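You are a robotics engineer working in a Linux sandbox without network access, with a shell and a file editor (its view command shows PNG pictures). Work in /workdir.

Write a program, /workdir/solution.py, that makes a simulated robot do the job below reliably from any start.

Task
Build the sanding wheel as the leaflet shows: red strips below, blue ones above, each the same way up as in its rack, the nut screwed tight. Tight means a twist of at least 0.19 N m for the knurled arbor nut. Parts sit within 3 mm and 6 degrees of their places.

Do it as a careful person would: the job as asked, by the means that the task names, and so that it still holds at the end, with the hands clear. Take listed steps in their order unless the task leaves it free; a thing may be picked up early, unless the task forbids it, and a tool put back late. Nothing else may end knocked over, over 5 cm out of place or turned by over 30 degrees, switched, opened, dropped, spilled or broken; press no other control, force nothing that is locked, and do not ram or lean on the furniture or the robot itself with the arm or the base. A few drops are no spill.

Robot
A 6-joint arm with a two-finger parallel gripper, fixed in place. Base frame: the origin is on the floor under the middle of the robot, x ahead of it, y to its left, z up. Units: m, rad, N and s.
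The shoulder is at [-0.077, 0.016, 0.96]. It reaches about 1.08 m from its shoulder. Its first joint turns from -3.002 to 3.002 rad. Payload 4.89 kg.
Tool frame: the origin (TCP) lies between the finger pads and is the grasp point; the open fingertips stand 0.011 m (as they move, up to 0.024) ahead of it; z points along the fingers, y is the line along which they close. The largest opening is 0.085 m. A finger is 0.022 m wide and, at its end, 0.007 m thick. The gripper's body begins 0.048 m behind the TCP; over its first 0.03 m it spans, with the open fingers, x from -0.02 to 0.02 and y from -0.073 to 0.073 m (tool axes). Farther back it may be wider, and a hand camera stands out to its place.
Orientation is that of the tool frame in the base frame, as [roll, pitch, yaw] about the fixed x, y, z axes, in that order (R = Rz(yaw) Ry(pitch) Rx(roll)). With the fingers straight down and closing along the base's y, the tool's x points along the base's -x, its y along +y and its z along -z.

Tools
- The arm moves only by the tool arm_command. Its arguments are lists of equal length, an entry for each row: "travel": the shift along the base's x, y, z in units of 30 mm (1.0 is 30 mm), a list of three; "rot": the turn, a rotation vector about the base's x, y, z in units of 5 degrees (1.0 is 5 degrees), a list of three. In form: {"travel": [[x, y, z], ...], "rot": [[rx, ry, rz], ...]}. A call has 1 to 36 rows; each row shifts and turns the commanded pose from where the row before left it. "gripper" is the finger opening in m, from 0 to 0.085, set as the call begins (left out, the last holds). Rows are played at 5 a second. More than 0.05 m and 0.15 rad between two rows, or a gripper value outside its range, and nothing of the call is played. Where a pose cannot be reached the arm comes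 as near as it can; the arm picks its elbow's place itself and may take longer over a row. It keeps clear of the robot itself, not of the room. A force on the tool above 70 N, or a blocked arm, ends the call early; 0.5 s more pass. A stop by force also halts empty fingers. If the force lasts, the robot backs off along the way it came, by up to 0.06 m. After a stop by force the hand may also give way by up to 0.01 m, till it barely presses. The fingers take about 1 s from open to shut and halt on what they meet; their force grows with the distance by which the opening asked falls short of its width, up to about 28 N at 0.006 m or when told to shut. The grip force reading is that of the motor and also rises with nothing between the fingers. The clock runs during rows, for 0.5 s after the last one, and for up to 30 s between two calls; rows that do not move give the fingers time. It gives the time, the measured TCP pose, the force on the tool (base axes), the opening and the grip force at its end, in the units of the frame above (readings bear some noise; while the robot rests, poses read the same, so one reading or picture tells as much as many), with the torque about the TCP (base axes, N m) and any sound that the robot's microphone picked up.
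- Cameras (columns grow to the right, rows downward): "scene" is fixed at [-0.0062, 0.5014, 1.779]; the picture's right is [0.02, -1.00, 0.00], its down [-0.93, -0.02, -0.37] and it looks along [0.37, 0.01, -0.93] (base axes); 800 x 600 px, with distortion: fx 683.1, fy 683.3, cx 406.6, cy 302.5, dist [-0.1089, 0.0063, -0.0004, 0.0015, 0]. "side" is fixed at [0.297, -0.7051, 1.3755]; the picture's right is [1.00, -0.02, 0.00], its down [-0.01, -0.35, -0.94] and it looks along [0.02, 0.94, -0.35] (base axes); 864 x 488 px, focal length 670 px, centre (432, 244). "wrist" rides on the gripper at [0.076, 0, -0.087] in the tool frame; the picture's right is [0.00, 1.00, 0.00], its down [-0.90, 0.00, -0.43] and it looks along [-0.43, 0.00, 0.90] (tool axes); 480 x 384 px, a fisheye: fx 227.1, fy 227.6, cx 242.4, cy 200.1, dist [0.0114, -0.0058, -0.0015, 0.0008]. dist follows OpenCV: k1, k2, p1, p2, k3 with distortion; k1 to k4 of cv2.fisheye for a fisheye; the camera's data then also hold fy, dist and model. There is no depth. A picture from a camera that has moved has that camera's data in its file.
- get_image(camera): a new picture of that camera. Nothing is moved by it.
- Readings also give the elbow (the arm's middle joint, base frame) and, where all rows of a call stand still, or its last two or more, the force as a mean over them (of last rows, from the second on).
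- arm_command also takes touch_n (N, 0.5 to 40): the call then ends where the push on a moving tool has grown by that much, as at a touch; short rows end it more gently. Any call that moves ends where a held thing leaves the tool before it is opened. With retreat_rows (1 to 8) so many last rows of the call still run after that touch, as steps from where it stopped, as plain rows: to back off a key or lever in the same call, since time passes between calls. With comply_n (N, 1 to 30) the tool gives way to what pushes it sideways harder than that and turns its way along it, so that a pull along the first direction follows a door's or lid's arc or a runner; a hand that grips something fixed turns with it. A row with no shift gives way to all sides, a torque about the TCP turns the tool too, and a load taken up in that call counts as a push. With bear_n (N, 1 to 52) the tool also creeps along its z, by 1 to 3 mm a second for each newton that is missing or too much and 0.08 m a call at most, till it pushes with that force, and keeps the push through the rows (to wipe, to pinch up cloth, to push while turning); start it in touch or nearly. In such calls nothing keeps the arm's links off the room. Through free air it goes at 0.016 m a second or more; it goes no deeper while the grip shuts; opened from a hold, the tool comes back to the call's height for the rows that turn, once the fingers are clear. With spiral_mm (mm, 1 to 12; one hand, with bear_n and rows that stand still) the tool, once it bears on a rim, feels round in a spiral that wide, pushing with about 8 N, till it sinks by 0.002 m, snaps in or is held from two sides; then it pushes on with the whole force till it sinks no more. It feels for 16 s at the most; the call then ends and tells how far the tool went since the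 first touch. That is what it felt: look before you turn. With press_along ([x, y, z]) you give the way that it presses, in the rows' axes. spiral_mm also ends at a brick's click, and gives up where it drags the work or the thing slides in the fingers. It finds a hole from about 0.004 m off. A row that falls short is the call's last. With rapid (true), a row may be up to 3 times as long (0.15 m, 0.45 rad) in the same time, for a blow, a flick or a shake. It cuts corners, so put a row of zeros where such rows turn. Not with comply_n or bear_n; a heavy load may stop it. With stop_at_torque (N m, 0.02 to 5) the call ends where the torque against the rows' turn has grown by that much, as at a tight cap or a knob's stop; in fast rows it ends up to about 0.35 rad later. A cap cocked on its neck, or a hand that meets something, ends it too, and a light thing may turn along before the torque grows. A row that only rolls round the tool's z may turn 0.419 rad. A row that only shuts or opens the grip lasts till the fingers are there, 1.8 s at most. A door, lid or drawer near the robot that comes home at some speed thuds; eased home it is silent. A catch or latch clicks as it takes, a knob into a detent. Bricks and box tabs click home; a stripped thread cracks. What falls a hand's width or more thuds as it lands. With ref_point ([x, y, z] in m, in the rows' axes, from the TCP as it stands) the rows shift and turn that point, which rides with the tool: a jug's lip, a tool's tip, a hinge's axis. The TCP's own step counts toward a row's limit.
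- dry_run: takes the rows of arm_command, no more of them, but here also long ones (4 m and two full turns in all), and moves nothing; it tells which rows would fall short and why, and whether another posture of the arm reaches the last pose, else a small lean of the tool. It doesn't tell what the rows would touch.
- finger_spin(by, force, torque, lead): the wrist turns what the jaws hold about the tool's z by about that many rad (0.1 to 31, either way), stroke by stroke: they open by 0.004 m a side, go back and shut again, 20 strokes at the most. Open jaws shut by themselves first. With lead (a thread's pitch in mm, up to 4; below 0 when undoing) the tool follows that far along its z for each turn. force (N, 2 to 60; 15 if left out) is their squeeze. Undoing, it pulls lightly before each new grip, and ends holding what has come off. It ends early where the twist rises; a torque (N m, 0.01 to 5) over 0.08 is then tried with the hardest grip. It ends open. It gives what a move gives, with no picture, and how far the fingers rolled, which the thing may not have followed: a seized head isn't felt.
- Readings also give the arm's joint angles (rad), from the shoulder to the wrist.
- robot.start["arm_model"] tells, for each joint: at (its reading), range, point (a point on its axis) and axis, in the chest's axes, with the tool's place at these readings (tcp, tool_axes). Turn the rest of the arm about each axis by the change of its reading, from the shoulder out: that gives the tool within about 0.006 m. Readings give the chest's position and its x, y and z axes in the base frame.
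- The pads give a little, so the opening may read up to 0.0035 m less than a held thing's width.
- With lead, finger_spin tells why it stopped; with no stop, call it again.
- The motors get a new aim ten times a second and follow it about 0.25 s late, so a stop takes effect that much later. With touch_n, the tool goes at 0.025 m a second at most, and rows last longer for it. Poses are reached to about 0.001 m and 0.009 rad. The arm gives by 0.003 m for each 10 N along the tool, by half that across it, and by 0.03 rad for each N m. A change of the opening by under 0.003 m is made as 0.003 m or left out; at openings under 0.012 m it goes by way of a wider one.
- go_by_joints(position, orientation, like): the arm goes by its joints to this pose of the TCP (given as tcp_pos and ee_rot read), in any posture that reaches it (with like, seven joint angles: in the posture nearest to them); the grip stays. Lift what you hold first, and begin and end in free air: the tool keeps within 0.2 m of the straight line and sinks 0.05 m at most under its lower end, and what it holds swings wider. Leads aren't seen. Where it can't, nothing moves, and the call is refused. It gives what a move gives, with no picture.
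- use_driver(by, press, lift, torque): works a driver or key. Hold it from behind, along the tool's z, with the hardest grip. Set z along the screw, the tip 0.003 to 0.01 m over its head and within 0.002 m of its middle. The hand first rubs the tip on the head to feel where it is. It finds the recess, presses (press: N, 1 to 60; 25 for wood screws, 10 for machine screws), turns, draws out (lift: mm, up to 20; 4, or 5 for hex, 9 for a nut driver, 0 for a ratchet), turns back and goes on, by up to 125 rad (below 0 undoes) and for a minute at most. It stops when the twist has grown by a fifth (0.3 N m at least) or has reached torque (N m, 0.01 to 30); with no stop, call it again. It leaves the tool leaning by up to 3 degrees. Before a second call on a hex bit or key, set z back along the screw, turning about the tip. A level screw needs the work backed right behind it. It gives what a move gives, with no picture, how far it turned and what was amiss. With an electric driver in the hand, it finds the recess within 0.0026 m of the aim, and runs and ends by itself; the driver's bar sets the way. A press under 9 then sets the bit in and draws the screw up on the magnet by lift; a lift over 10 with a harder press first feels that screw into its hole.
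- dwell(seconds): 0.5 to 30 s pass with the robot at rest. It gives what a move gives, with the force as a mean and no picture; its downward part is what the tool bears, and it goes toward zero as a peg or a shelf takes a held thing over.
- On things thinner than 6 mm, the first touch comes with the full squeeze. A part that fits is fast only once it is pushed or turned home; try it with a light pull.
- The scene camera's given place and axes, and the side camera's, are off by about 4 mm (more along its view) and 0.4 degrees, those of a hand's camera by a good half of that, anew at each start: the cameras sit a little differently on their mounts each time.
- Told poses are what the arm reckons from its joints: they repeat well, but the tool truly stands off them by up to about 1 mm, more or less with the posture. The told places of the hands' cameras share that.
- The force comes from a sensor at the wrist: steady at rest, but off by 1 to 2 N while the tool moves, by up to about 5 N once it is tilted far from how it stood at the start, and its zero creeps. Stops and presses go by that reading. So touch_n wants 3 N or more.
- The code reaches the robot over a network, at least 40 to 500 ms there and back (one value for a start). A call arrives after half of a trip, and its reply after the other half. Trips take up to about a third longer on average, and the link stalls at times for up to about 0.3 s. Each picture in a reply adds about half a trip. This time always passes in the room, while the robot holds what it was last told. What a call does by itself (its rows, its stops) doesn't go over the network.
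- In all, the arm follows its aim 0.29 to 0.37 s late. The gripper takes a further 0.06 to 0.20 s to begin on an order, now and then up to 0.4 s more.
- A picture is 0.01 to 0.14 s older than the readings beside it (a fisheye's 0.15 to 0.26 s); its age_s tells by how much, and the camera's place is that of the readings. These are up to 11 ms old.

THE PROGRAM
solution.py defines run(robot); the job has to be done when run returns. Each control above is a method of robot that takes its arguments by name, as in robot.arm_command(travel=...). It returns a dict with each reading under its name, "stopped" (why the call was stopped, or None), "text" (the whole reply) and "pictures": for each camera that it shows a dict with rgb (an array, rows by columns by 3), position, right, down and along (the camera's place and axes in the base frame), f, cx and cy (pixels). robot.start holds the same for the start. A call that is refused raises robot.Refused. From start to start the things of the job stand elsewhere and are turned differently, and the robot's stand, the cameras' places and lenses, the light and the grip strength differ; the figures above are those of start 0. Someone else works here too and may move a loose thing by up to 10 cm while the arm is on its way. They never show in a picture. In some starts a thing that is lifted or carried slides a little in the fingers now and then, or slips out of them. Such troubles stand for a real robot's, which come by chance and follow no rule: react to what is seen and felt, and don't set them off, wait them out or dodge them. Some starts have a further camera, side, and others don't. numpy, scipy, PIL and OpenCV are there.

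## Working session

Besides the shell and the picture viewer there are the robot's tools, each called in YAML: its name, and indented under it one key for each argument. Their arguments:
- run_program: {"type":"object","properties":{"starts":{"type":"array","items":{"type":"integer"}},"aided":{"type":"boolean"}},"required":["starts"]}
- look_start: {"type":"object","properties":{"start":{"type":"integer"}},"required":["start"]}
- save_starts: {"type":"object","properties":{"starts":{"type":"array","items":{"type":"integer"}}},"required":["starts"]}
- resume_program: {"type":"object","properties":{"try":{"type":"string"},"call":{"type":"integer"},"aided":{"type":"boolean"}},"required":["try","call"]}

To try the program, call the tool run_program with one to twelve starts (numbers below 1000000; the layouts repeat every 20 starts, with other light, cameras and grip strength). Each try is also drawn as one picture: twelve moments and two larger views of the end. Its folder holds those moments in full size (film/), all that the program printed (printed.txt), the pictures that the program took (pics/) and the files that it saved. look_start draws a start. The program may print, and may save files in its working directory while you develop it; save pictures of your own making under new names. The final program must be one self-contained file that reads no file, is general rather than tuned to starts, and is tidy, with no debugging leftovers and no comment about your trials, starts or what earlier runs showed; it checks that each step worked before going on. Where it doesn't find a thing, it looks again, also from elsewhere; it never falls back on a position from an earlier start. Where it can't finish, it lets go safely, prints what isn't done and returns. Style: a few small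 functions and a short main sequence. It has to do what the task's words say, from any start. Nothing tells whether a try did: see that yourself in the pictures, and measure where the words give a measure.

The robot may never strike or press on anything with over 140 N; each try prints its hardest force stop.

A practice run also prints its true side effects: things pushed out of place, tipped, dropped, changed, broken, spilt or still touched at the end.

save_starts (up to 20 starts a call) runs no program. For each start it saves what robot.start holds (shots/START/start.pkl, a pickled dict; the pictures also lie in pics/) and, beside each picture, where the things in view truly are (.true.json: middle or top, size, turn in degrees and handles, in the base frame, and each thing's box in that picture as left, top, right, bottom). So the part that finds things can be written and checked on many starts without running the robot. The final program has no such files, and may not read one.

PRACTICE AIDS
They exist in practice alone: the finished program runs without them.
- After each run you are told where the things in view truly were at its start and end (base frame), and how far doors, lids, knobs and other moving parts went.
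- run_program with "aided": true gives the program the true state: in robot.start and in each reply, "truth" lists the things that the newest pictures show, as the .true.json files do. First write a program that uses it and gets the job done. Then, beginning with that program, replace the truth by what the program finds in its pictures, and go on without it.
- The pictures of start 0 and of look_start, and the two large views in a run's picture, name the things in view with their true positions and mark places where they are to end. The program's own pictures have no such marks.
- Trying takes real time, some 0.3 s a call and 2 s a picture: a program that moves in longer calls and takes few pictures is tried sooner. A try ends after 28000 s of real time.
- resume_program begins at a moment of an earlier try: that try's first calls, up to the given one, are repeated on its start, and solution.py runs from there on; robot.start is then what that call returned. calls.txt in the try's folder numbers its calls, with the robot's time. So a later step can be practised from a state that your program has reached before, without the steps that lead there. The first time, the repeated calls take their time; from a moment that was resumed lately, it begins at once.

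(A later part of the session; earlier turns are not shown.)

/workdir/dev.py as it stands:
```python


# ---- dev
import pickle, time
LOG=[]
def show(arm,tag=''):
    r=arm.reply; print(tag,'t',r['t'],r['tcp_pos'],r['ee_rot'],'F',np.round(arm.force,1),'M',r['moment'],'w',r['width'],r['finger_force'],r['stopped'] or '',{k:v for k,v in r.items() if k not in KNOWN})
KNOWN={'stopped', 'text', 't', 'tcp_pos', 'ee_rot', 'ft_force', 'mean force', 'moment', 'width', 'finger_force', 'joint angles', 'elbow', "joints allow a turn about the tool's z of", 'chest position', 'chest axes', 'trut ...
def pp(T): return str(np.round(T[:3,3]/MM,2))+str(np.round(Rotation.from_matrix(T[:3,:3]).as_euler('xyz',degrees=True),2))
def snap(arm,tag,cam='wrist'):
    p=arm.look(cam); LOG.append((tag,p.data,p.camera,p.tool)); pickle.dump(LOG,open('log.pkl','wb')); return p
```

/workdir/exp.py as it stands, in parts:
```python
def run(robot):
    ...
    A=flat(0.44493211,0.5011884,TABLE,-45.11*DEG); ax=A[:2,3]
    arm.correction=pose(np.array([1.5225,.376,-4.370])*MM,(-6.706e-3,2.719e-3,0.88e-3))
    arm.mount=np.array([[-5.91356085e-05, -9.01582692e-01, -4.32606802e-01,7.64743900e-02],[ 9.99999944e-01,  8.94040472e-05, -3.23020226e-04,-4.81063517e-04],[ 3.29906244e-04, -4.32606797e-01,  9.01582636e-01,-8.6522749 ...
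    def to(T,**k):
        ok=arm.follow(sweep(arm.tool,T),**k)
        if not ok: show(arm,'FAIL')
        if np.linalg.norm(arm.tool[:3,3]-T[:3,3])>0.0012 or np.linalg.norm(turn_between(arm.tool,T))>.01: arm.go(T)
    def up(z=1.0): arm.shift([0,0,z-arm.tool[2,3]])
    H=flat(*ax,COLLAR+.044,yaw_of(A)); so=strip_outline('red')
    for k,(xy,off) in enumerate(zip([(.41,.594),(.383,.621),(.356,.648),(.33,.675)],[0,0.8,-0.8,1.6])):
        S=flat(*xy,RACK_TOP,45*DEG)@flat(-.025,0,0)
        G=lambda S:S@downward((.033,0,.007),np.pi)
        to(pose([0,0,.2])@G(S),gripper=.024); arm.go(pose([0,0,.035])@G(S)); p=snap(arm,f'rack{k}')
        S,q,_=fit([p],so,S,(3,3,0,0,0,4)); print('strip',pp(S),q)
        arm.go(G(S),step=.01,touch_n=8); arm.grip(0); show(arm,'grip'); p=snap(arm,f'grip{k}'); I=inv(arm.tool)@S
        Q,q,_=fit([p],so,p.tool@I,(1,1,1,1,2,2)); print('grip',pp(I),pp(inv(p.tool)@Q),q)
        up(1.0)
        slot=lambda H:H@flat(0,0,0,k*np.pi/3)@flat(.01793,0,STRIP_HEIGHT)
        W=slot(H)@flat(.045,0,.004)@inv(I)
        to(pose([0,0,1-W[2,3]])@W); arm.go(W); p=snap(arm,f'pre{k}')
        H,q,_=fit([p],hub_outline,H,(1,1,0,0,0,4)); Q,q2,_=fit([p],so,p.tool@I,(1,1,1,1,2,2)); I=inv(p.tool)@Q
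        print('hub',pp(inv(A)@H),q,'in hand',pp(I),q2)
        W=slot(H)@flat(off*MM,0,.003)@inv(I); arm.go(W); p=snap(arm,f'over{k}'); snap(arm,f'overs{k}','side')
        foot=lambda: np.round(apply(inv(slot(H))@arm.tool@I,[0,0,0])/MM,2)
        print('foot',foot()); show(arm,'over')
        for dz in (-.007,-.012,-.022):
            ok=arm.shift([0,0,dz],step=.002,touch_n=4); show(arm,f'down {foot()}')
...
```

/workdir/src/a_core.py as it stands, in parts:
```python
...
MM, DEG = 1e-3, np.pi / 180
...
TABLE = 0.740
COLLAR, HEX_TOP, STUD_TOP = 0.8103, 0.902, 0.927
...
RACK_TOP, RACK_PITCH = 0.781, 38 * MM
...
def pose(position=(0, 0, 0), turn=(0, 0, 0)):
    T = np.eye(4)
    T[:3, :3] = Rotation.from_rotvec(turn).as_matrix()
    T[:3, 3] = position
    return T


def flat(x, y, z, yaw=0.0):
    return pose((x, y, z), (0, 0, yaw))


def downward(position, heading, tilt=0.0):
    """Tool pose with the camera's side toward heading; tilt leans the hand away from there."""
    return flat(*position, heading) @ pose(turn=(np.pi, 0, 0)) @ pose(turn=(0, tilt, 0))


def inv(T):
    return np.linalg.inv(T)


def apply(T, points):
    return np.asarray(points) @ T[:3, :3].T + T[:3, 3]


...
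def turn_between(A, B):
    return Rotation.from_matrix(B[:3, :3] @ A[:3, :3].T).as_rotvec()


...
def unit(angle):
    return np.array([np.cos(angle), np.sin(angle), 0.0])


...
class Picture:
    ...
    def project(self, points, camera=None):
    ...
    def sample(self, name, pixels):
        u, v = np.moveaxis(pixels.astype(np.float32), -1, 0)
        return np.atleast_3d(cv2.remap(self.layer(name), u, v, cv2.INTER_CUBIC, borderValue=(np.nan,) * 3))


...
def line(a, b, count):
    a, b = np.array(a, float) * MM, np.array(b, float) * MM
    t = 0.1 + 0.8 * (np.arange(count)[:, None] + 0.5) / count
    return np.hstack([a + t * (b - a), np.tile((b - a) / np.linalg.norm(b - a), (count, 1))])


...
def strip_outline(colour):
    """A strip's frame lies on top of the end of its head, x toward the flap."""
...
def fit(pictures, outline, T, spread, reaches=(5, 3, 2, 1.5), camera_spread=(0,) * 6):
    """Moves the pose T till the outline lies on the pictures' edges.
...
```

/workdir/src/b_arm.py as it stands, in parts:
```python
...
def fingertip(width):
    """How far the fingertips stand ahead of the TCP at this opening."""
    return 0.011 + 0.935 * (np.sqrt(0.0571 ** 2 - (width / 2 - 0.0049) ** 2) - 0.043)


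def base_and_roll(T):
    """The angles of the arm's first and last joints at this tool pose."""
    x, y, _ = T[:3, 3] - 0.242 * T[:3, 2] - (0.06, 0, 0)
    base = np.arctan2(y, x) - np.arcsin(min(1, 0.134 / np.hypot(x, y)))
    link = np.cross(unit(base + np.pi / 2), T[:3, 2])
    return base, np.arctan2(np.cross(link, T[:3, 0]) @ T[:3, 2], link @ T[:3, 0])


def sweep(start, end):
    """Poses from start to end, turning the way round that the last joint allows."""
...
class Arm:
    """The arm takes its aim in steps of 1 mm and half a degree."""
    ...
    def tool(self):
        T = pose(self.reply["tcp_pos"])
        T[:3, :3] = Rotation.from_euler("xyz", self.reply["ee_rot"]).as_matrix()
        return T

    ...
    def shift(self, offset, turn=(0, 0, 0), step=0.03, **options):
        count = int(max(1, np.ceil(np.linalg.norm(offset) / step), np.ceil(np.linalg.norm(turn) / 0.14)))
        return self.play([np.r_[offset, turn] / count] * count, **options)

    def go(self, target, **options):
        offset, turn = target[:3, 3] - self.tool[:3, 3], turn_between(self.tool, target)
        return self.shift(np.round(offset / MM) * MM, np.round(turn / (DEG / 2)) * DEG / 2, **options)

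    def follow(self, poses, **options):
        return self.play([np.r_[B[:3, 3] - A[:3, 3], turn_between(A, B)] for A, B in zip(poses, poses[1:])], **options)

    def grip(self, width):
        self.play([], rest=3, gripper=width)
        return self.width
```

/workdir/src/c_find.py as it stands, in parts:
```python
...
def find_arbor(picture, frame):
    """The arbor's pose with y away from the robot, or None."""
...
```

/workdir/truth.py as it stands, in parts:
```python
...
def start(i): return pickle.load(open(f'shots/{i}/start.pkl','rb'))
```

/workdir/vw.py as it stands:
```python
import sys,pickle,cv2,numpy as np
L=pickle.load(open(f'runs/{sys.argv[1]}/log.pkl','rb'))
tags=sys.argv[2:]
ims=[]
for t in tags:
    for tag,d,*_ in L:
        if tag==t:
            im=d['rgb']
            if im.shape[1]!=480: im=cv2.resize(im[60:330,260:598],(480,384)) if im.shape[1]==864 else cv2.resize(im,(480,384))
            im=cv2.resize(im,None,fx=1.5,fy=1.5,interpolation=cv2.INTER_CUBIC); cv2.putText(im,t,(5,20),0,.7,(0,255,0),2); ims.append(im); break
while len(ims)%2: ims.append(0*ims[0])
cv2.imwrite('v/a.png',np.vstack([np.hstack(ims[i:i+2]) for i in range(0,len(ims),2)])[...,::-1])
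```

resume_program:
  try: "008_start0"
  call: 91
  aided: true

```text
start 0: the program ran to its end; ended at 264 s after 90 calls; force stops 0; side effects: none; picture: runs/009_start0/film.png
truly, at the start (base frame, m): flange disc middle [0.249, 0.616, 0.744], turned 27.0 degrees; flange disc middle [0.318, 0.532, 0.744], turned 100.0 degrees; flange disc middle [0.37, 0.449, 0.744], turned -15.0 degrees; slotted hub middle [0.112, 0.631, 0.758], turned -23.0 degrees; long sanding strip middle [0.276, 0.728, 0.763], turned 45.0 degrees; long sanding strip middle [0.303, 0.702, 0.763], turned 45.0 degrees; long sanding strip middle [0.33, 0.675, 0.763], turned 45.0 degrees; long sanding strip middle [0.356, 0.648, 0.763], turned 45.0 degrees; long sanding strip middle [0.383, 0.621, 0.763], turned 45.0 degrees; long sanding strip middle [0.41, 0.594, 0.763], turned 45.0 degrees; slotted hub middle [0.462, 0.24, 0.758], turned -13.0 degrees; short sanding strip middle [0.521, 0.459, 0.763], turned 43.0 degrees; short sanding strip middle [0.547, 0.431, 0.763], turned 43.0 degrees; short sanding strip middle [0.573, 0.404, 0.763], turned 43.0 degrees; short sanding strip middle [0.599, 0.376, 0.763], turned 43.0 degrees; short sanding strip middle [0.625, 0.349, 0.763], turned 43.0 degrees
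truly, at the end (base frame, m): flange disc middle [0.249, 0.616, 0.744], turned 27.0 degrees; flange disc middle [0.445, 0.502, 0.814], turned 117.0 degrees; flange disc middle [0.37, 0.449, 0.744], turned -15.0 degrees; slotted hub middle [0.445, 0.502, 0.836], turned -42.0 degrees; long sanding strip middle [0.276, 0.728, 0.763], turned 45.0 degrees; long sanding strip middle [0.303, 0.702, 0.763], turned 45.0 degrees; long sanding strip middle [0.411, 0.532, 0.861], turned 138.0 degrees; long sanding strip middle [0.454, 0.544, 0.835], turned 78.0 degrees; long sanding strip middle [0.486, 0.516, 0.835], turned 18.0 degrees; long sanding strip middle [0.478, 0.474, 0.835], turned -42.0 degrees; slotted hub middle [0.462, 0.24, 0.758], turned -13.0 degrees; short sanding strip middle [0.521, 0.459, 0.763], turned 43.0 degrees; short sanding strip middle [0.547, 0.431, 0.763], turned 43.0 degrees; short sanding strip middle [0.573, 0.404, 0.763], turned 43.0 degrees; short sanding strip middle [0.599, 0.376, 0.763], turned 43.0 degrees; short sanding strip middle [0.625, 0.349, 0.763], turned 43.0 degrees
6 -0. ] M [-0.01, 0.0, -0.01] w 0.0081 27.8  {}
down [-0.87 -0.66 -1.16] t 217.0 [0.4548, 0.55, 0.8954] [-3.14, -0.035, -1.777] F [-1.   0.1  1.3] M [-0.04, -0.13, 0.0] w 0.0081 28.0 stopped in row 4: the force on the tool changed by as much as was asked; the commanded pose now lies on the row's line, as far along as the tool got {'stopped in row 4': "the force on the tool changed by as much as was asked; the commanded pose now lies on the row's line, as far along as the tool got"}
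in hand [32.64 -0.48  8.48][ 179.98    2.24 -179.81] 0.28125
again [ 0.44 -0.5  -2.52] t 221.8 [0.4549, 0.5513, 0.8941] [-3.14, -0.033, -1.777] F [-1.3 -0.2  0.3] M [0.1, -0.21, -0.01] w 0.0081 27.7 stopped in row 5: the force on the tool changed by as much as was asked; the commanded pose now lies on the row's line, as far along as the tool got {'stopped in row 5': "the force on the tool changed by as much as was asked; the commanded pose now lies on the row's line, as far along as the tool got"}
strip [310.5  656.23 781.  ][ 0.    0.   44.08] 0.59375
grip t 234.8 [0.3336, 0.679, 0.7875] [-3.142, -0.003, -2.375] F [-0.8 -0.6  0.8] M [0.07, -0.1, 0.0] w 0.0081 28.5  {}
grip [32.41 -0.38  6.6 ][1.7998e+02 1.7000e-01 1.7985e+02] [ 3.205e+01 -3.000e-02  7.030e+00][-179.43    1.9  -179.83] 0.640625
hub [ -0.53  -0.39 114.3 ][0.  0.  3.7] 0.7058823529411765 in hand [31.75 -0.6   7.48][ 179.9     1.9  -179.53] 0.59375
foot [1.72 0.11 2.64]
over t 245.2 [0.4049, 0.5347, 0.8983] [-3.138, -0.035, -0.715] F [-0.9 -0.6  0.3] M [0.0, -0.12, -0.01] w 0.0081 28.5  {}
down [ 1.5   0.05 -1.06] t 247.3 [0.4051, 0.5346, 0.8946] [-3.138, -0.035, -0.715] F [-1.  -0.5  1.1] M [0.1, -0.17, 0.02] w 0.0081 28.0 stopped in row 5: the force on the tool changed by as much as was asked; the commanded pose now lies on the row's line, as far along as the tool got {'stopped in row 5': "the force on the tool changed by as much as was asked; the commanded pose now lies on the row's line, as far along as the tool got"}
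in hand [31.52 -0.69  7.87][ 179.9     0.28 -178.99] 0.453125
again [ 0.4  -0.08 -1.19] t 251.9 [0.4061, 0.534, 0.8947] [3.139, -0.028, -0.716] F [-1.1 -0.1  1.1] M [0.06, -0.18, 0.0] w 0.0081 27.3 stopped in row 4: the force on the tool changed by as much as was asked; the commanded pose now lies on the row's line, as far along as the tool got {'stopped in row 4': "the force on the tool changed by as much as was asked; the commanded pose now lies on the row's line, as far along as the tool got"}
```

```bash
cd /workdir && sed -i "s/r\['stopped'\] or '',{k:v for k,v in r.items() if k not in KNOWN})/(r['stopped'] or '')[:45],[k for k in r if k not in KNOWN and not k.startswith('stopped')] or '')/" dev.py; cut -c1-170 runs/009_start0/printed.txt | head -36; python3 vw.py 009_start0 pre0 over0 in0 in2 rel2 end
```

```text
strip [391.44 574.96 781.  ][ 0.    0.   46.14] 0.703125
grip t 142.7 [0.4148, 0.5991, 0.7871] [3.14, -0.002, -2.337] F [-1.4  0.8  0.7] M [-0.13, -0.19, 0.01] w 0.0081 27.4  {}
grip [33.58  0.08  6.17][1.7991e+02 1.1000e-01 1.7996e+02] [33.04 -0.56  6.38][ 179.59    1.91 -179.92] 0.578125
hub [ -0.     0.17 114.3 ][0.   0.   3.94] 0.696078431372549 in hand [32.84 -0.14  6.9 ][179.26   1.9  179.9 ] 0.78125
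foot [0.08 0.28 3.16]
over t 153.1 [0.4835, 0.4677, 0.8982] [3.126, -0.035, 2.414] F [-0.5  0.2  0.3] M [0.03, -0.04, -0.01] w 0.0081 27.5  {}
down [ 0.02  0.36 -3.84] t 155.5 [0.4835, 0.4678, 0.8912] [3.126, -0.035, 2.414] F [-0.8 -0.4  0.8] M [0.05, -0.11, -0.01] w 0.0081 28.5  {}
down [ -0.43   0.1  -15.74] t 157.8 [0.483, 0.4679, 0.8793] [3.126, -0.035, 2.414] F [-1.2  0.   0.2] M [-0.01, -0.21, 0.0] w 0.0081 27.4  {}
down [ -0.62   0.41 -36.64] t 161.1 [0.483, 0.4682, 0.8584] [3.124, -0.035, 2.412] F [-1.2  0.3  3.3] M [-0.03, -0.12, -0.01] w 0.0081 27.6  {}
in hand [33.38 -0.14  7.14][179.26   1.71 179.9 ] 0.0625
strip [364.51 602.22 781.  ][ 0.    0.   44.22] 0.6875
grip t 176.0 [0.3882, 0.6248, 0.7872] [-3.142, -0.005, -2.371] F [-1.6 -0.5  1.4] M [0.08, -0.22, 0.01] w 0.0081 27.8  {}
grip [32.69  0.3   6.36][179.98   0.29 179.93] [32.16 -0.74  7.1 ][179.9    1.82 179.89] 0.765625
hub [ -0.34   0.34 114.3 ][0.   0.   2.93] 0.7254901960784313 in hand [31.79 -0.67  7.84][ 179.75    1.77 -179.74] 0.78125
foot [1.17 0.32 3.05]
over t 184.8 [0.4932, 0.5185, 0.8992] [3.14, -0.031, -2.822] F [-1.4 -0.2  0.2] M [0.0, -0.12, -0.01] w 0.0081 28.1  {}
down [ 1.65  0.17 -4.18] t 187.1 [0.4937, 0.5185, 0.892] [3.14, -0.03, -2.822] F [-0.9 -0.2  0.4] M [0.0, -0.12, 0.01] w 0.0081 27.7  {}
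down [  1.24   0.2  -15.88] t 189.5 [0.4933, 0.5184, 0.8803] [3.14, -0.03, -2.822] F [-1.3 -0.2  0.3] M [0.02, -0.16, 0.01] w 0.0081 28.4  {}
down [  0.47   0.12 -37.45] t 192.8 [0.4926, 0.5181, 0.8587] [3.14, -0.031, -2.822] F [-1.  -0.1  3.5] M [-0.01, -0.1, 0.0] w 0.0081 28.0  {}
in hand [32.26 -0.66  8.08][ 179.78    1.68 -179.53] 0.0625
strip [338.22 628.72 781.  ][ 0.    0.   46.84] 0.734375
grip t 206.2 [0.3606, 0.6527, 0.7882] [-3.14, -0.002, -2.325] F [-1.2  0.3  1.2] M [-0.03, -0.17, -0.03] w 0.0081 27.8  {}
grip [32.78 -0.1   7.27][-1.7991e+02  1.1000e-01  1.7995e+02] [32.54 -0.28  7.47][179.92   1.88 179.38] 0.484375
hub [-4.100e-01  1.100e-01  1.143e+02][0.   0.   3.45] 0.7598039215686274 in hand [32.14 -0.65  8.39][179.9    1.92 179.83] 0.625
foot [-1.15 -0.21  2.88]
over t 215.1 [0.4543, 0.5498, 0.8995] [-3.14, -0.033, -1.777] F [-0.5 -0.6 -0. ] M [-0.01, 0.0, -0.01] w 0.0081 27.8  {}
down [-0.87 -0.66 -1.16] t 217.0 [0.4548, 0.55, 0.8954] [-3.14, -0.035, -1.777] F [-1.   0.1  1.3] M [-0.04, -0.13, 0.0] w 0.0081 28.0 stopped in row 4: the force on the 
in hand [32.64 -0.48  8.48][ 179.98    2.24 -179.81] 0.28125
again [ 0.44 -0.5  -2.52] t 221.8 [0.4549, 0.5513, 0.8941] [-3.14, -0.033, -1.777] F [-1.3 -0.2  0.3] M [0.1, -0.21, -0.01] w 0.0081 27.7 stopped in row 5: the force on t
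strip [310.5  656.23 781.  ][ 0.    0.   44.08] 0.59375
grip t 234.8 [0.3336, 0.679, 0.7875] [-3.142, -0.003, -2.375] F [-0.8 -0.6  0.8] M [0.07, -0.1, 0.0] w 0.0081 28.5  {}
grip [32.41 -0.38  6.6 ][1.7998e+02 1.7000e-01 1.7985e+02] [ 3.205e+01 -3.000e-02  7.030e+00][-179.43    1.9  -179.83] 0.640625
hub [ -0.53  -0.39 114.3 ][0.  0.  3.7] 0.7058823529411765 in hand [31.75 -0.6   7.48][ 179.9     1.9  -179.53] 0.59375
foot [1.72 0.11 2.64]
over t 245.2 [0.4049, 0.5347, 0.8983] [-3.138, -0.035, -0.715] F [-0.9 -0.6  0.3] M [0.0, -0.12, -0.01] w 0.0081 28.5  {}
down [ 1.5   0.05 -1.06] t 247.3 [0.4051, 0.5346, 0.8946] [-3.138, -0.035, -0.715] F [-1.  -0.5  1.1] M [0.1, -0.17, 0.02] w 0.0081 28.0 stopped in row 5: the force on th
```

View /workdir/v/a.png

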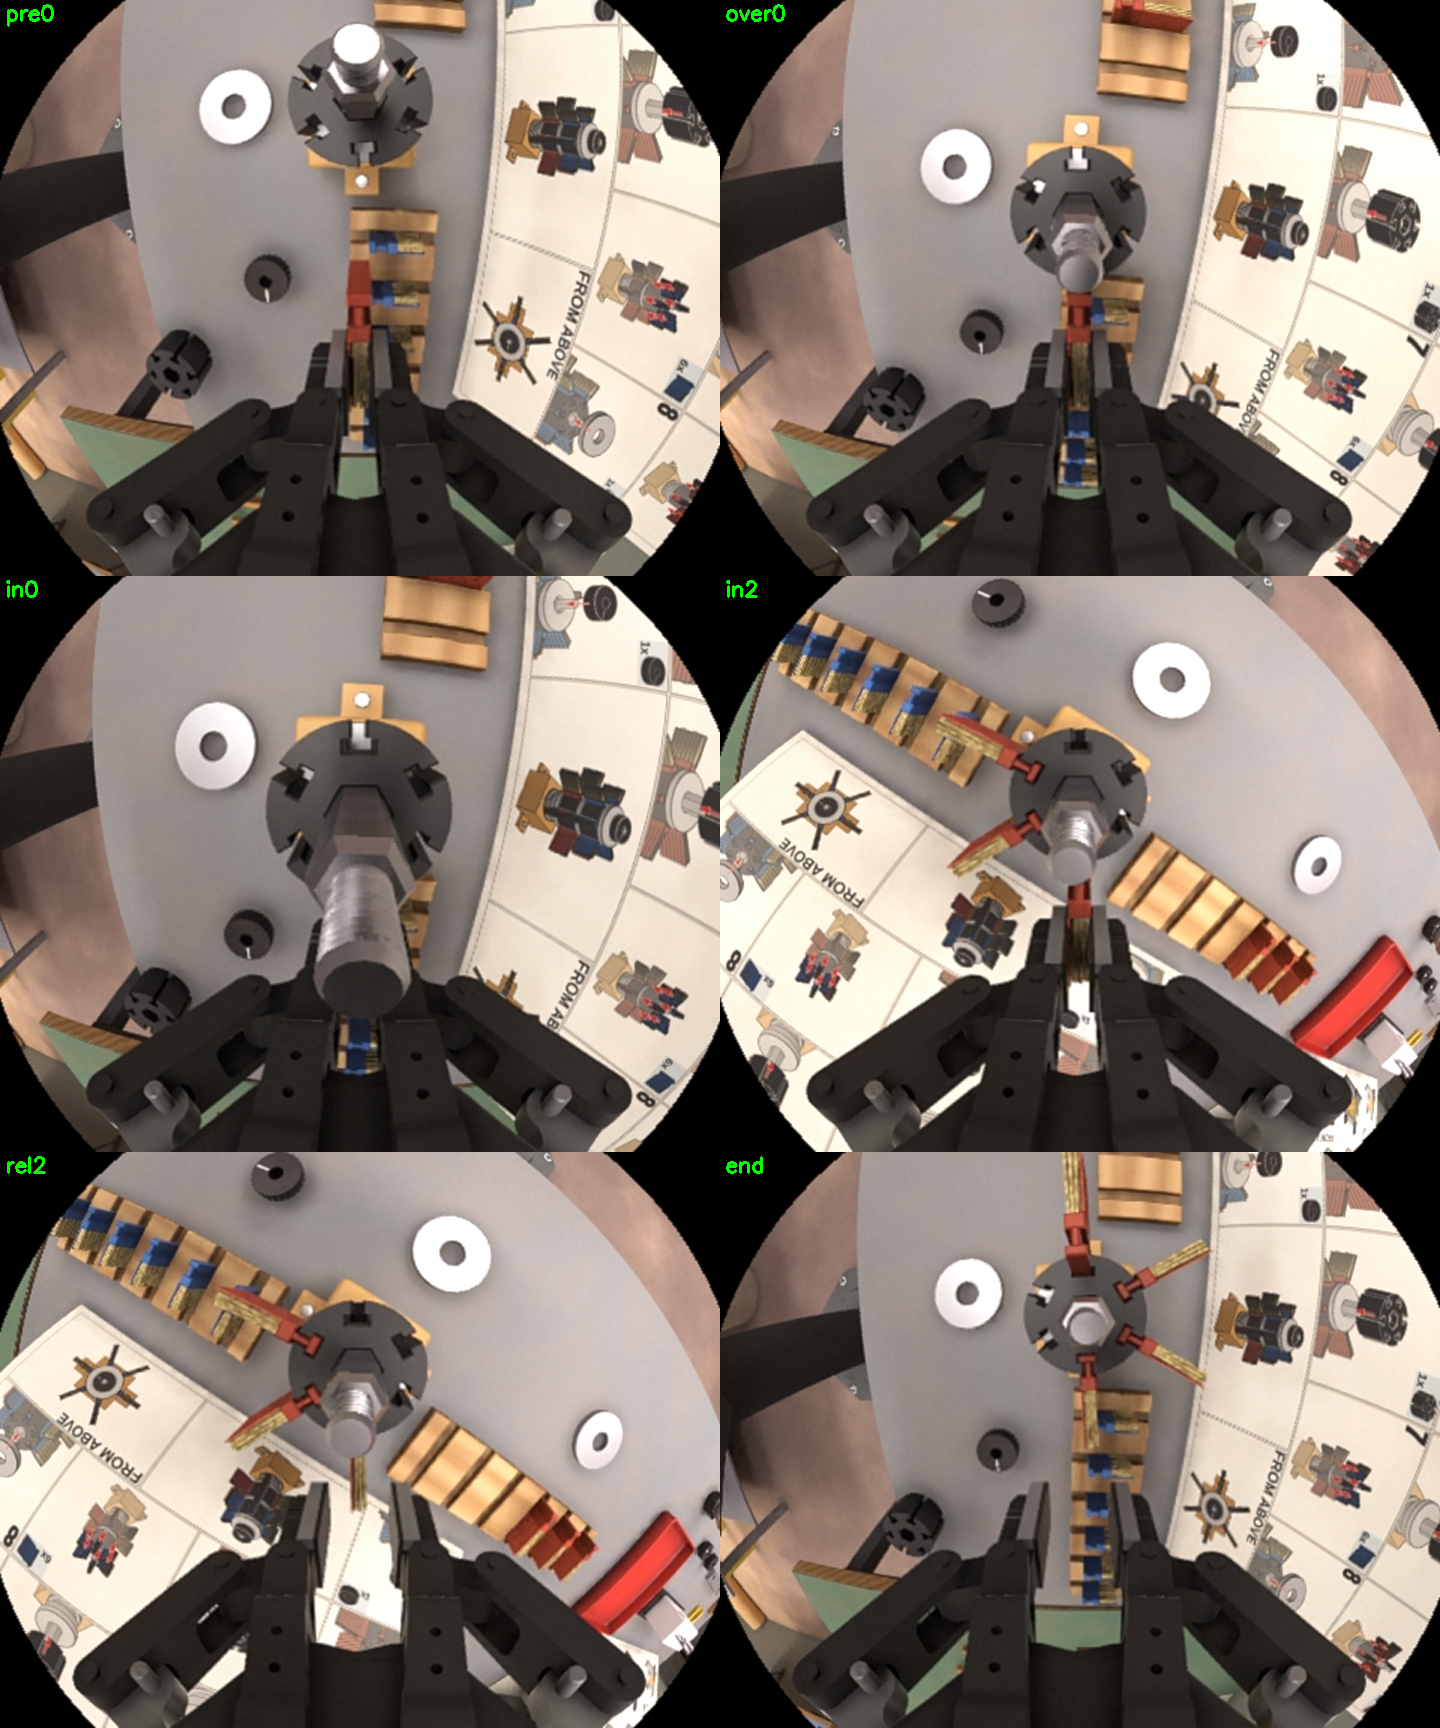

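```bash
cd /workdir && python3 - <<'EOF'
s=open('exp.py').read()
head=s[:s.index("    H=flat(*ax,COLLAR")]
open('exp_head.py','w').write(head)
open('exp.py','w').write(head+'''    so=strip_outline('red')
    S=flat(.41,.594,RACK_TOP,45*DEG)@flat(-.025,0,0)
    G=lambda S:S@downward((.033,0,.007),np.pi)
    to(pose([0,0,.2])@G(S),gripper=.024); arm.go(pose([0,0,.035])@G(S)); p=snap(arm,f'rack')
    S,q,_=fit([p],so,S,(3,3,0,0,0,4)); print('strip',pp(S),q)
    arm.go(G(S),step=.01,touch_n=8); arm.grip(0); p=snap(arm,'grip'); up(1.05); p=snap(arm,'air')
    to(downward([.5,0,1.3],np.pi)); to(downward([.33,-.57,1.36],np.pi)); snap(arm,'s0','side'); snap(arm,'w0'); show(arm)
    to(downward([.30,-.55,1.36],1.5*np.pi-.3)); snap(arm,'s1','side'); show(arm)
    to(downward([.33,-.57,1.36],np.pi)@pose(turn=(.7,0,0))); snap(arm,'s2','side'); show(arm)
    to(downward([.33,-.57,1.36],np.pi)@pose(turn=(-.7,0,0))); snap(arm,'s3','side'); show(arm)
''')
EOF
cat src/a_core.py src/b_arm.py dev.py exp.py > solution.py
```

```text
(no output)
```

resume_program:
  try: "008_start0"
  call: 91

```text
start 0: the program ran to its end; ended at 166 s after 20 calls; force stops 0; side effects: sander long is still touched; picture: runs/010_start0/film.png
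truly, at the start (base frame, m): flange disc middle [0.249, 0.616, 0.744], turned 27.0 degrees; flange disc middle [0.318, 0.532, 0.744], turned 100.0 degrees; flange disc middle [0.37, 0.449, 0.744], turned -15.0 degrees; slotted hub middle [0.112, 0.631, 0.758], turned -23.0 degrees; long sanding strip middle [0.276, 0.728, 0.763], turned 45.0 degrees; long sanding strip middle [0.303, 0.702, 0.763], turned 45.0 degrees; long sanding strip middle [0.33, 0.675, 0.763], turned 45.0 degrees; long sanding strip middle [0.356, 0.648, 0.763], turned 45.0 degrees; long sanding strip middle [0.383, 0.621, 0.763], turned 45.0 degrees; long sanding strip middle [0.41, 0.594, 0.763], turned 45.0 degrees; slotted hub middle [0.462, 0.24, 0.758], turned -13.0 degrees; short sanding strip middle [0.521, 0.459, 0.763], turned 43.0 degrees; short sanding strip middle [0.547, 0.431, 0.763], turned 43.0 degrees; short sanding strip middle [0.573, 0.404, 0.763], turned 43.0 degrees; short sanding strip middle [0.599, 0.376, 0.763], turned 43.0 degrees; short sanding strip middle [0.625, 0.349, 0.763], turned 43.0 degrees
truly, at the end (base frame, m): flange disc middle [0.249, 0.616, 0.744], turned 27.0 degrees; flange disc middle [0.445, 0.502, 0.814], turned 117.0 degrees; flange disc middle [0.37, 0.449, 0.744], turned -15.0 degrees; slotted hub middle [0.445, 0.502, 0.836], turned -41.0 degrees; long sanding strip middle [0.276, 0.728, 0.763], turned 45.0 degrees; long sanding strip middle [0.303, 0.702, 0.763], turned 45.0 degrees; long sanding strip middle [0.33, 0.675, 0.763], turned 45.0 degrees; long sanding strip middle [0.356, 0.648, 0.763], turned 45.0 degrees; long sanding strip middle [0.383, 0.621, 0.763], turned 45.0 degrees; long sanding strip middle [0.322, -0.569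, 1.334], turned 0.0 degrees; slotted hub middle [0.462, 0.24, 0.758], turned -13.0 degrees; short sanding strip middle [0.521, 0.459, 0.763], turned 43.0 degrees; short sanding strip middle [0.547, 0.431, 0.763], turned 43.0 degrees; short sanding strip middle [0.573, 0.404, 0.763], turned 43.0 degrees; short sanding strip middle [0.599, 0.376, 0.763], turned 43.0 degrees; short sanding strip middle [0.625, 0.349, 0.763], turned 43.0 degrees
strip [391.68 575.28 781.  ][ 0.    0.   45.14] 0.734375
FAIL t 154.5 [0.3329, -0.5604, 1.3577] [-3.14, 0.0, -3.138] F [-0.9  0.7 -0.1] M [-0.1, -0.13, 0.0] w 0.0081 28.3  ['out of reach, approached as far as the arm can']
 t 155.4 [0.3316, -0.5625, 1.3576] [-3.136, 0.002, -3.136] F [-0.7 -0.3  0.6] M [0.04, -0.08, 0.0] w 0.0081 27.6  ['out of reach, approached as far as the arm can']
 t 159.0 [0.2999, -0.5506, 1.3598] [-3.138, 0.002, -1.871] F [-1.3  0.2  0.7] M [-0.08, -0.19, 0.0] w 0.0081 27.3  
 t 162.7 [0.3306, -0.5691, 1.36] [-2.442, 0.0, 3.138] F [-2.1  0.5  1.1] M [-0.01, -0.18, 0.15] w 0.0081 27.4  
FAIL t 164.9 [0.3296, -0.5689, 1.359] [-3.117, 0.003, 3.138] F [-1.6 -0.8  0.5] M [0.1, -0.22, 0.0] w 0.0081 27.6  ['out of reach, approached as far as the arm can']
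 t 165.8 [0.3294, -0.5685, 1.3577] [-3.121, 0.003, 3.138] F [-1.3 -0.9  1.2] M [0.11, -0.16, 0.0] w 0.0081 28.4  ['out of reach, approached as far as the arm can']
```

```bash
cd /workdir && cat > t8.py <<'EOF'
exec(open('src/a_core.py').read())
import pickle
L={t:(d,c,T) for t,d,c,T in pickle.load(open('runs/010_start0/log.pkl','rb'))}
ims=[]
for t in ('s0','s3','s2'):
    d,c,T=L[t]; p=Picture(d)
    x,z=np.meshgrid(np.arange(40,-25,-.125),np.arange(-5,55,.125))
    P=apply(T,np.stack([x,0*x+(-4 if 1 else 4),z],-1)*MM)
    im=np.nan_to_num(p.sample('rgb',p.project(P))).clip(0,255).astype(np.uint8).copy()
    for k in range(0,65,5): cv2.line(im,(k*8,0),(k*8,8),(0,255,0)); cv2.line(im,(0,k*8),(8,k*8),(0,255,0))
    ims.append(im)
d,c,T=L['air']; im=cv2.resize(d['rgb'][160:280,177:307],(520,480),interpolation=cv2.INTER_CUBIC); ims.append(im)
cv2.imwrite('v/a.png',np.vstack([np.hstack(ims[:2]),np.hstack(ims[2:])])[...,::-1])
EOF
python3 t8.py
```

```text
(no output)
```

View /workdir/v/a.png

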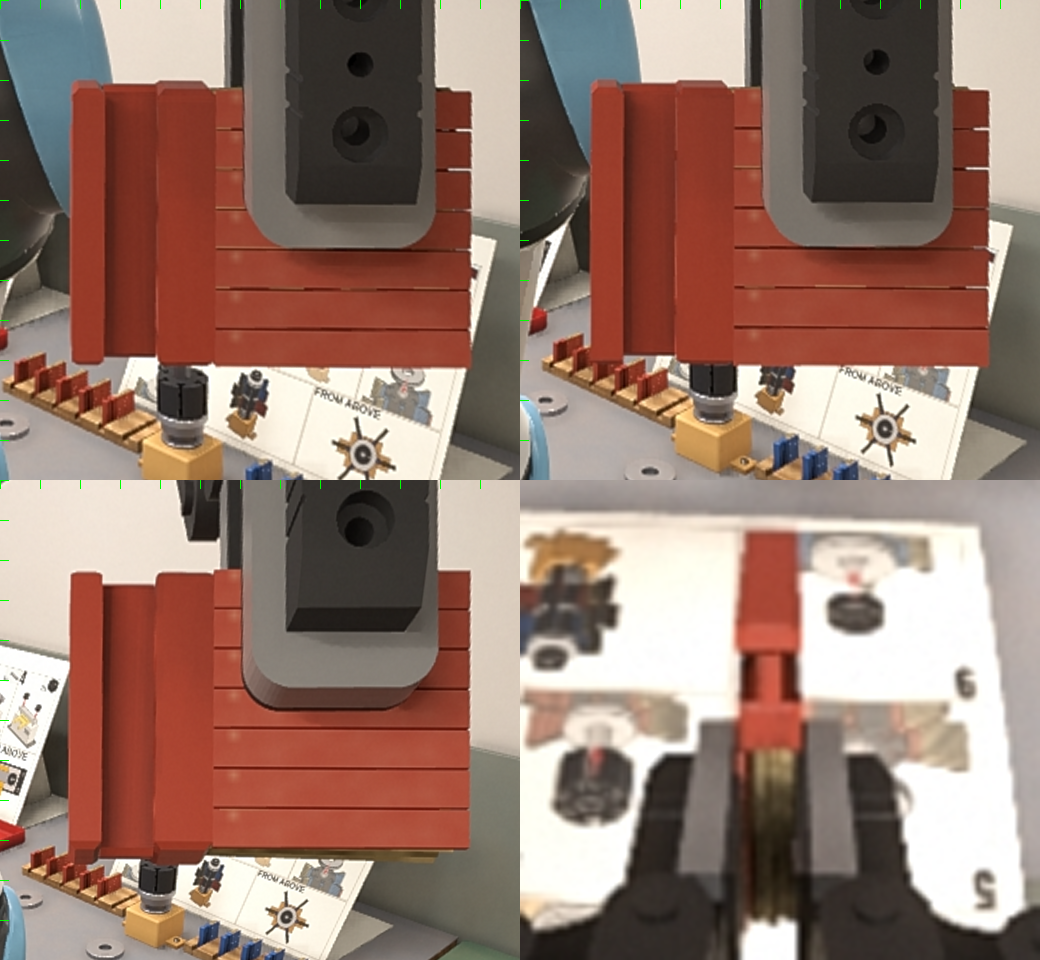

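```bash
cd /workdir && cp exp_head.py exp.py && cat >> exp.py <<'EOF'
    def d(tag,T0): print(tag,np.round((arm.tool[:3,3]-T0[:3,3])/MM,2),np.round(turn_between(T0,arm.tool)/DEG,2))
    T0=arm.tool
    for k in range(6):
        arm.shift([0,0,0],[0,0,.5*DEG],ref_point=[0,0.0229,0]); arm.shift([0,0,0],[0,0,-.5*DEG],ref_point=[0,0,0]); d('ref',T0)
    T0=arm.tool
    for k in range(6):
        arm.shift([0.0002,0,0]); d('plain',T0)
    T0=arm.tool
    for k in range(6):
        arm.shift([0.0002,0,0],touch_n=5); d('touch',T0)
    T0=arm.tool
    for k in range(6):
        arm.shift([0.0002,0,0],comply_n=10); d('comply',T0)
    T0=arm.tool
    for k in range(4):
        T=arm.tool; arm.reply=robot.go_by_joints(position=(T0[:3,3]+[0.0003*(k+1),0,0]).tolist(),orientation=arm.reply['ee_rot']); d('joints',T0)
    print(arm.reply['text'])
EOF
cat src/a_core.py src/b_arm.py dev.py exp.py > solution.py
```

```text
(no output)
```

resume_program:
  try: "008_start0"
  call: 91

```text
start 0: the program ran to its end; ended at 176 s after 34 calls; force stops 0; side effects: none; picture: runs/011_start0/film.png
truly, at the start (base frame, m): flange disc middle [0.249, 0.616, 0.744], turned 27.0 degrees; flange disc middle [0.318, 0.532, 0.744], turned 100.0 degrees; flange disc middle [0.37, 0.449, 0.744], turned -15.0 degrees; slotted hub middle [0.112, 0.631, 0.758], turned -23.0 degrees; long sanding strip middle [0.276, 0.728, 0.763], turned 45.0 degrees; long sanding strip middle [0.303, 0.702, 0.763], turned 45.0 degrees; long sanding strip middle [0.33, 0.675, 0.763], turned 45.0 degrees; long sanding strip middle [0.356, 0.648, 0.763], turned 45.0 degrees; long sanding strip middle [0.383, 0.621, 0.763], turned 45.0 degrees; long sanding strip middle [0.41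, 0.594, 0.763], turned 45.0 degrees; slotted hub middle [0.462, 0.24, 0.758], turned -13.0 degrees; short sanding strip middle [0.521, 0.459, 0.763], turned 43.0 degrees; short sanding strip middle [0.547, 0.431, 0.763], turned 43.0 degrees; short sanding strip middle [0.573, 0.404, 0.763], turned 43.0 degrees; short sanding strip middle [0.599, 0.376, 0.763], turned 43.0 degrees; short sanding strip middle [0.625, 0.349, 0.763], turned 43.0 degrees
truly, at the end (base frame, m): flange disc middle [0.249, 0.616, 0.744], turned 27.0 degrees; flange disc middle [0.445, 0.502, 0.814], turned 117.0 degrees; flange disc middle [0.37, 0.449, 0.744], turned -15.0 degrees; slotted hub middle [0.445, 0.502, 0.836], turned -41.0 degrees; long sanding strip middle [0.276, 0.728, 0.763], turned 45.0 degrees; long sanding strip middle [0.303, 0.702, 0.763], turned 45.0 degrees; long sanding strip middle [0.33, 0.675, 0.763], turned 45.0 degrees; long sanding strip middle [0.356, 0.648, 0.763], turned 45.0 degrees; long sanding strip middle [0.383, 0.621, 0.763], turned 45.0 degrees; long sanding strip middle [0.41, 0.594, 0.763], turned 45.0 degrees; slotted hub middle [0.462, 0.24, 0.758], turned -13.0 degrees; short sanding strip middle [0.521, 0.459, 0.763], turned 43.0 degrees; short sanding strip middle [0.547, 0.431, 0.763], turned 43.0 degrees; short sanding strip middle [0.573, 0.404, 0.763], turned 43.0 degrees; short sanding strip middle [0.599, 0.376, 0.763], turned 43.0 degrees; short sanding strip middle [0.625, 0.349, 0.763], turned 43.0 degrees
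ref [ 0.   0.  -0.1] [ 0.   -0.    0.52]
ref [ 0.  -0.1 -0.1] [ 0.   -0.    0.52]
ref [ 1.  -0.1 -0.1] [ 0.   -0.    0.52]
ref [ 1.  -0.1 -0.1] [ 0.   -0.    0.52]
ref [ 1.  -0.1 -0.1] [ 0.   -0.    0.52]
ref [ 1.  -0.1 -0.1] [ 0.   -0.    0.52]
plain [0. 0. 0.] [0. 0. 0.]
plain [1.1 0.2 0.1] [0. 0. 0.]
plain [1.  0.2 0.1] [0. 0. 0.]
plain [1.  0.2 0.1] [0. 0. 0.]
plain [1.  0.2 0.1] [0. 0. 0.]
plain [1.  0.2 0.1] [0. 0. 0.]
touch [0. 0. 0.] [0. 0. 0.]
touch [ 0.9 -0.1 -0.1] [0. 0. 0.]
touch [ 0.9 -0.1 -0.1] [0. 0. 0.]
touch [ 0.9 -0.1 -0.1] [0. 0. 0.]
touch [ 0.9 -0.1 -0.1] [0. 0. 0.]
touch [ 0.9 -0.1 -0.1] [0. 0. 0.]
comply [1.4 0.2 0.2] [0. 0. 0.]
comply [1.3 0.2 0.2] [0. 0. 0.]
comply [1.3 0.2 0.2] [0. 0. 0.]
comply [1.3 0.2 0.2] [0. 0. 0.]
comply [1.3 0.2 0.2] [0. 0. 0.]
comply [2.2 0.1 0.1] [0. 0. 0.]
joints [0. 0. 0.] [0. 0. 0.]
joints [1.  0.1 0.3] [0. 0. 0.]
joints [1.  0.2 0.3] [0. 0. 0.]
joints [1.  0.1 0.3] [0. 0. 0.]
t: 175.8
tcp_pos: [0.5002, 0.4513, 1.0205]
ee_rot: [3.14, 0.0, 2.362]
ft_force: [-1.0, -0.1, 1.0]
moment: [-0.01, -0.14, 0.0]
width: 0.0704
finger_force: 0.0
joint angles: [0.583, 0.326, 0.0, 1.503, 1.833, 1.571, 1.365]
elbow: [0.1702, 0.0809, 1.362]
chest position: [-0.0, -0.0001, 0.9601]
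chest axes: [[1.0, 0.0, 0.0], [0.0, 1.0, 0.0], [0.0, 0.0, 1.0]]
```

```bash
cd /workdir && cat >> src/b_arm.py <<'EOF'
EOF
cp exp_head.py exp.py && cat >> exp.py <<'EOF'
    up(1.1); to(downward([.5,0,1.3],np.pi)); to(downward([.33,-.45,1.22],np.pi)); to(downward([.30,-.42,1.22],np.pi/2))
    for w in (.02,.07):
        arm.grip(w); snap(arm,f'y{w}','side'); show(arm)
    to(downward([.30,-.42,1.22],np.pi)); snap(arm,'x','side')
EOF
cat src/a_core.py src/b_arm.py dev.py exp.py > solution.py
```

```text
(no output)
```

resume_program:
  try: "008_start0"
  call: 91

```text
start 0: the program ran to its end; ended at 154 s after 10 calls; force stops 0; side effects: none; picture: runs/012_start0/film.png
truly, at the start (base frame, m): flange disc middle [0.249, 0.616, 0.744], turned 27.0 degrees; flange disc middle [0.318, 0.532, 0.744], turned 100.0 degrees; flange disc middle [0.37, 0.449, 0.744], turned -15.0 degrees; slotted hub middle [0.112, 0.631, 0.758], turned -23.0 degrees; long sanding strip middle [0.276, 0.728, 0.763], turned 45.0 degrees; long sanding strip middle [0.303, 0.702, 0.763], turned 45.0 degrees; long sanding strip middle [0.33, 0.675, 0.763], turned 45.0 degrees; long sanding strip middle [0.356, 0.648, 0.763], turned 45.0 degrees; long sanding strip middle [0.383, 0.621, 0.763], turned 45.0 degrees; long sanding strip middle [0.41, 0.594, 0.763], turned 45.0 degrees; slotted hub middle [0.462, 0.24, 0.758], turned -13.0 degrees; short sanding strip middle [0.521, 0.459, 0.763], turned 43.0 degrees; short sanding strip middle [0.547, 0.431, 0.763], turned 43.0 degrees; short sanding strip middle [0.573, 0.404, 0.763], turned 43.0 degrees; short sanding strip middle [0.599, 0.376, 0.763], turned 43.0 degrees; short sanding strip middle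 [0.625, 0.349, 0.763], turned 43.0 degrees
truly, at the end (base frame, m): flange disc middle [0.249, 0.616, 0.744], turned 27.0 degrees; flange disc middle [0.445, 0.502, 0.814], turned 117.0 degrees; flange disc middle [0.37, 0.449, 0.744], turned -15.0 degrees; slotted hub middle [0.445, 0.502, 0.836], turned -41.0 degrees; long sanding strip middle [0.276, 0.728, 0.763], turned 45.0 degrees; long sanding strip middle [0.303, 0.702, 0.763], turned 45.0 degrees; long sanding strip middle [0.33, 0.675, 0.763], turned 45.0 degrees; long sanding strip middle [0.356, 0.648, 0.763], turned 45.0 degrees; long sanding strip middle [0.383, 0.621, 0.763], turned 45.0 degrees; long sanding strip middle [0.41, 0.594, 0.763], turned 45.0 degrees; slotted hub middle [0.462, 0.24, 0.758], turned -13.0 degrees; short sanding strip middle [0.521, 0.459, 0.763], turned 43.0 degrees; short sanding strip middle [0.547, 0.431, 0.763], turned 43.0 degrees; short sanding strip middle [0.573, 0.404, 0.763], turned 43.0 degrees; short sanding strip middle [0.599, 0.376, 0.763], turned 43.0 degrees; short sanding strip middle [0.625, 0.349, 0.763], turned 43.0 degrees
 t 147.0 [0.3001, -0.419, 1.2197] [3.138, 0.0, 1.571] F [-1.   0.   0.7] M [-0.02, -0.18, 0.0] w 0.0201 0.0  
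 t 149.4 [0.3001, -0.419, 1.2197] [3.138, 0.0, 1.571] F [-1.   0.   0.7] M [0.03, -0.13, 0.0] w 0.0701 0.0
```

```bash
cd /workdir && cat > src/d_room.py <<'EOF'


# ---------------------------------------------------------------- room for the hand
# A solid is a list of planes that close it in from the sides and from above.

def block(T, x0, x1, y0, y1, top):
    return np.array([[-1, 0, 0, x0], [1, 0, 0, -x1], [0, -1, 0, y0], [0, 1, 0, -y1], [0, 0, 1, T[2, 3] - top]]) @ inv(T)


def post(T, radius, top):
    sides = [np.r_[unit(a), -unit(a) @ T[:3, 3] - radius] for a in np.arange(16) * np.pi / 8]
    return np.vstack(sides + [[0, 0, 1, -top]])


def hand_points(width):
    """Points on the hand, in the tool frame; each row of the table is a level z, an x range and a y range."""
    tip, half = fingertip(width) / MM, width / 2 / MM
    widest = 61 + 0.3 * half
    shapes = [[(tip, -11, 11, half, half + 7), (tip - 5, -11, 11, half, half + 7),
               (tip - 7, -11, 11, half, half + 14), (tip - 26, -11, 11, half, half + 16),
               (tip - 38, -14, 14, half, half + 31), (-66, -16, 16, 0, widest), (-92, -16, 16, 0, widest)],
              [(tip - 38, -20, 20, half, half + 12), (-48, -20, 20, 0, 28), (-78, -31, 31, 0, 38), (-180, -40, 40, 0, 40)],
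              [(-81, -62, 99, 0, 17), (-120, -62, 99, 0, 17)]]
    points = []
    for shape in map(np.array, shapes):
        for z in np.union1d(shape[:, 0], np.arange(shape[-1, 0], shape[0, 0], 8)):
            x0, x1, y0, y1 = (np.interp(-z, -shape[:, 0], column) for column in shape.T[1:])
            points += [(x, side * y, z) for x in np.linspace(x0, x1, int(x1 - x0) // 16 + 2)
                       for y in (y0, y1) for side in (-1, 1)]
    return np.unique(points, axis=0) * MM


def gap(points, solids):
    return np.min([(points @ solid[:, :3].T + solid[:, 3]).max(1) for solid in solids], axis=0)


def clearance(T, hand, solids):
    """The least gap between the solids and the hand or the wrist at the tool pose T."""
    wrist, axis = T[:3, 3] - 0.242 * T[:3, 2], unit(base_and_roll(T)[0] + np.pi / 2)
    link = np.cross(axis, T[:3, 2])
    link /= np.linalg.norm(link)
    joints = wrist + np.array([-0.02 * link, 0.05 * T[:3, 2], 0.1 * link, 0.1 * link - 0.127 * axis])
    return min(gap(apply(T, hand), solids).min(), gap(joints, solids).min() - 0.06)
EOF
cat > t9.py <<'EOF'
exec(open('src/a_core.py').read()+open('src/b_arm.py').read()+open('src/d_room.py').read())
import pickle
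L={t:(d,c,T) for t,d,c,T in pickle.load(open('runs/012_start0/log.pkl','rb'))}
ims=[]
for t,w in (('y0.02',.02),('y0.07',.07),('x',.07)):
    d,c,T=L[t]; p=Picture(d); im=cv2.resize(d['rgb'],None,fx=1.5,fy=1.5)
    H=hand_points(w); print(len(H))
    for u in p.project(apply(T,H)): cv2.circle(im,tuple(np.int32(u*1.5)),1,(0,255,0),-1)
    ims.append(im[:620,380:940])
cv2.imwrite('v/a.png',np.hstack(ims)[...,::-1])
EOF
python3 t9.py
cat > exp.py <<'EOF'
def run(robot):
    arm=Arm(robot)
    def to(T,**k):
        ok=arm.follow(sweep(arm.tool,T),**k)
        if not ok: show(arm,'FAIL')
    p=Picture(robot.start['pictures']['scene']); LOG.append(('scene',p.data,p.camera,None))
    c=p.camera[:3,3]+p.camera[:3,2]*(TABLE-p.camera[2,3])/p.camera[2,2]
    A,q=find_arbor(p,flat(*c,np.arctan2(c[1],c[0])-np.pi/2))
    for x in (0,-.2,.2):
        to(A@downward((x,.05,.36),-np.pi/2)); snap(arm,f'over{x}')
    to(A@downward((0,0,.3),-np.pi/2))
    for h,z in ((30,.28),(30,.205),(-30,.205),(-90,.205),(-150,.205),(-210,.205)):
        to(A@downward((0,0,z),h*DEG)); snap(arm,f'arb{h}_{z}')
    arm.shift([0,0,.1])
EOF
cat src/a_core.py src/b_arm.py src/c_find.py dev.py exp.py > solution.py
```

```text
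866
838
838
```

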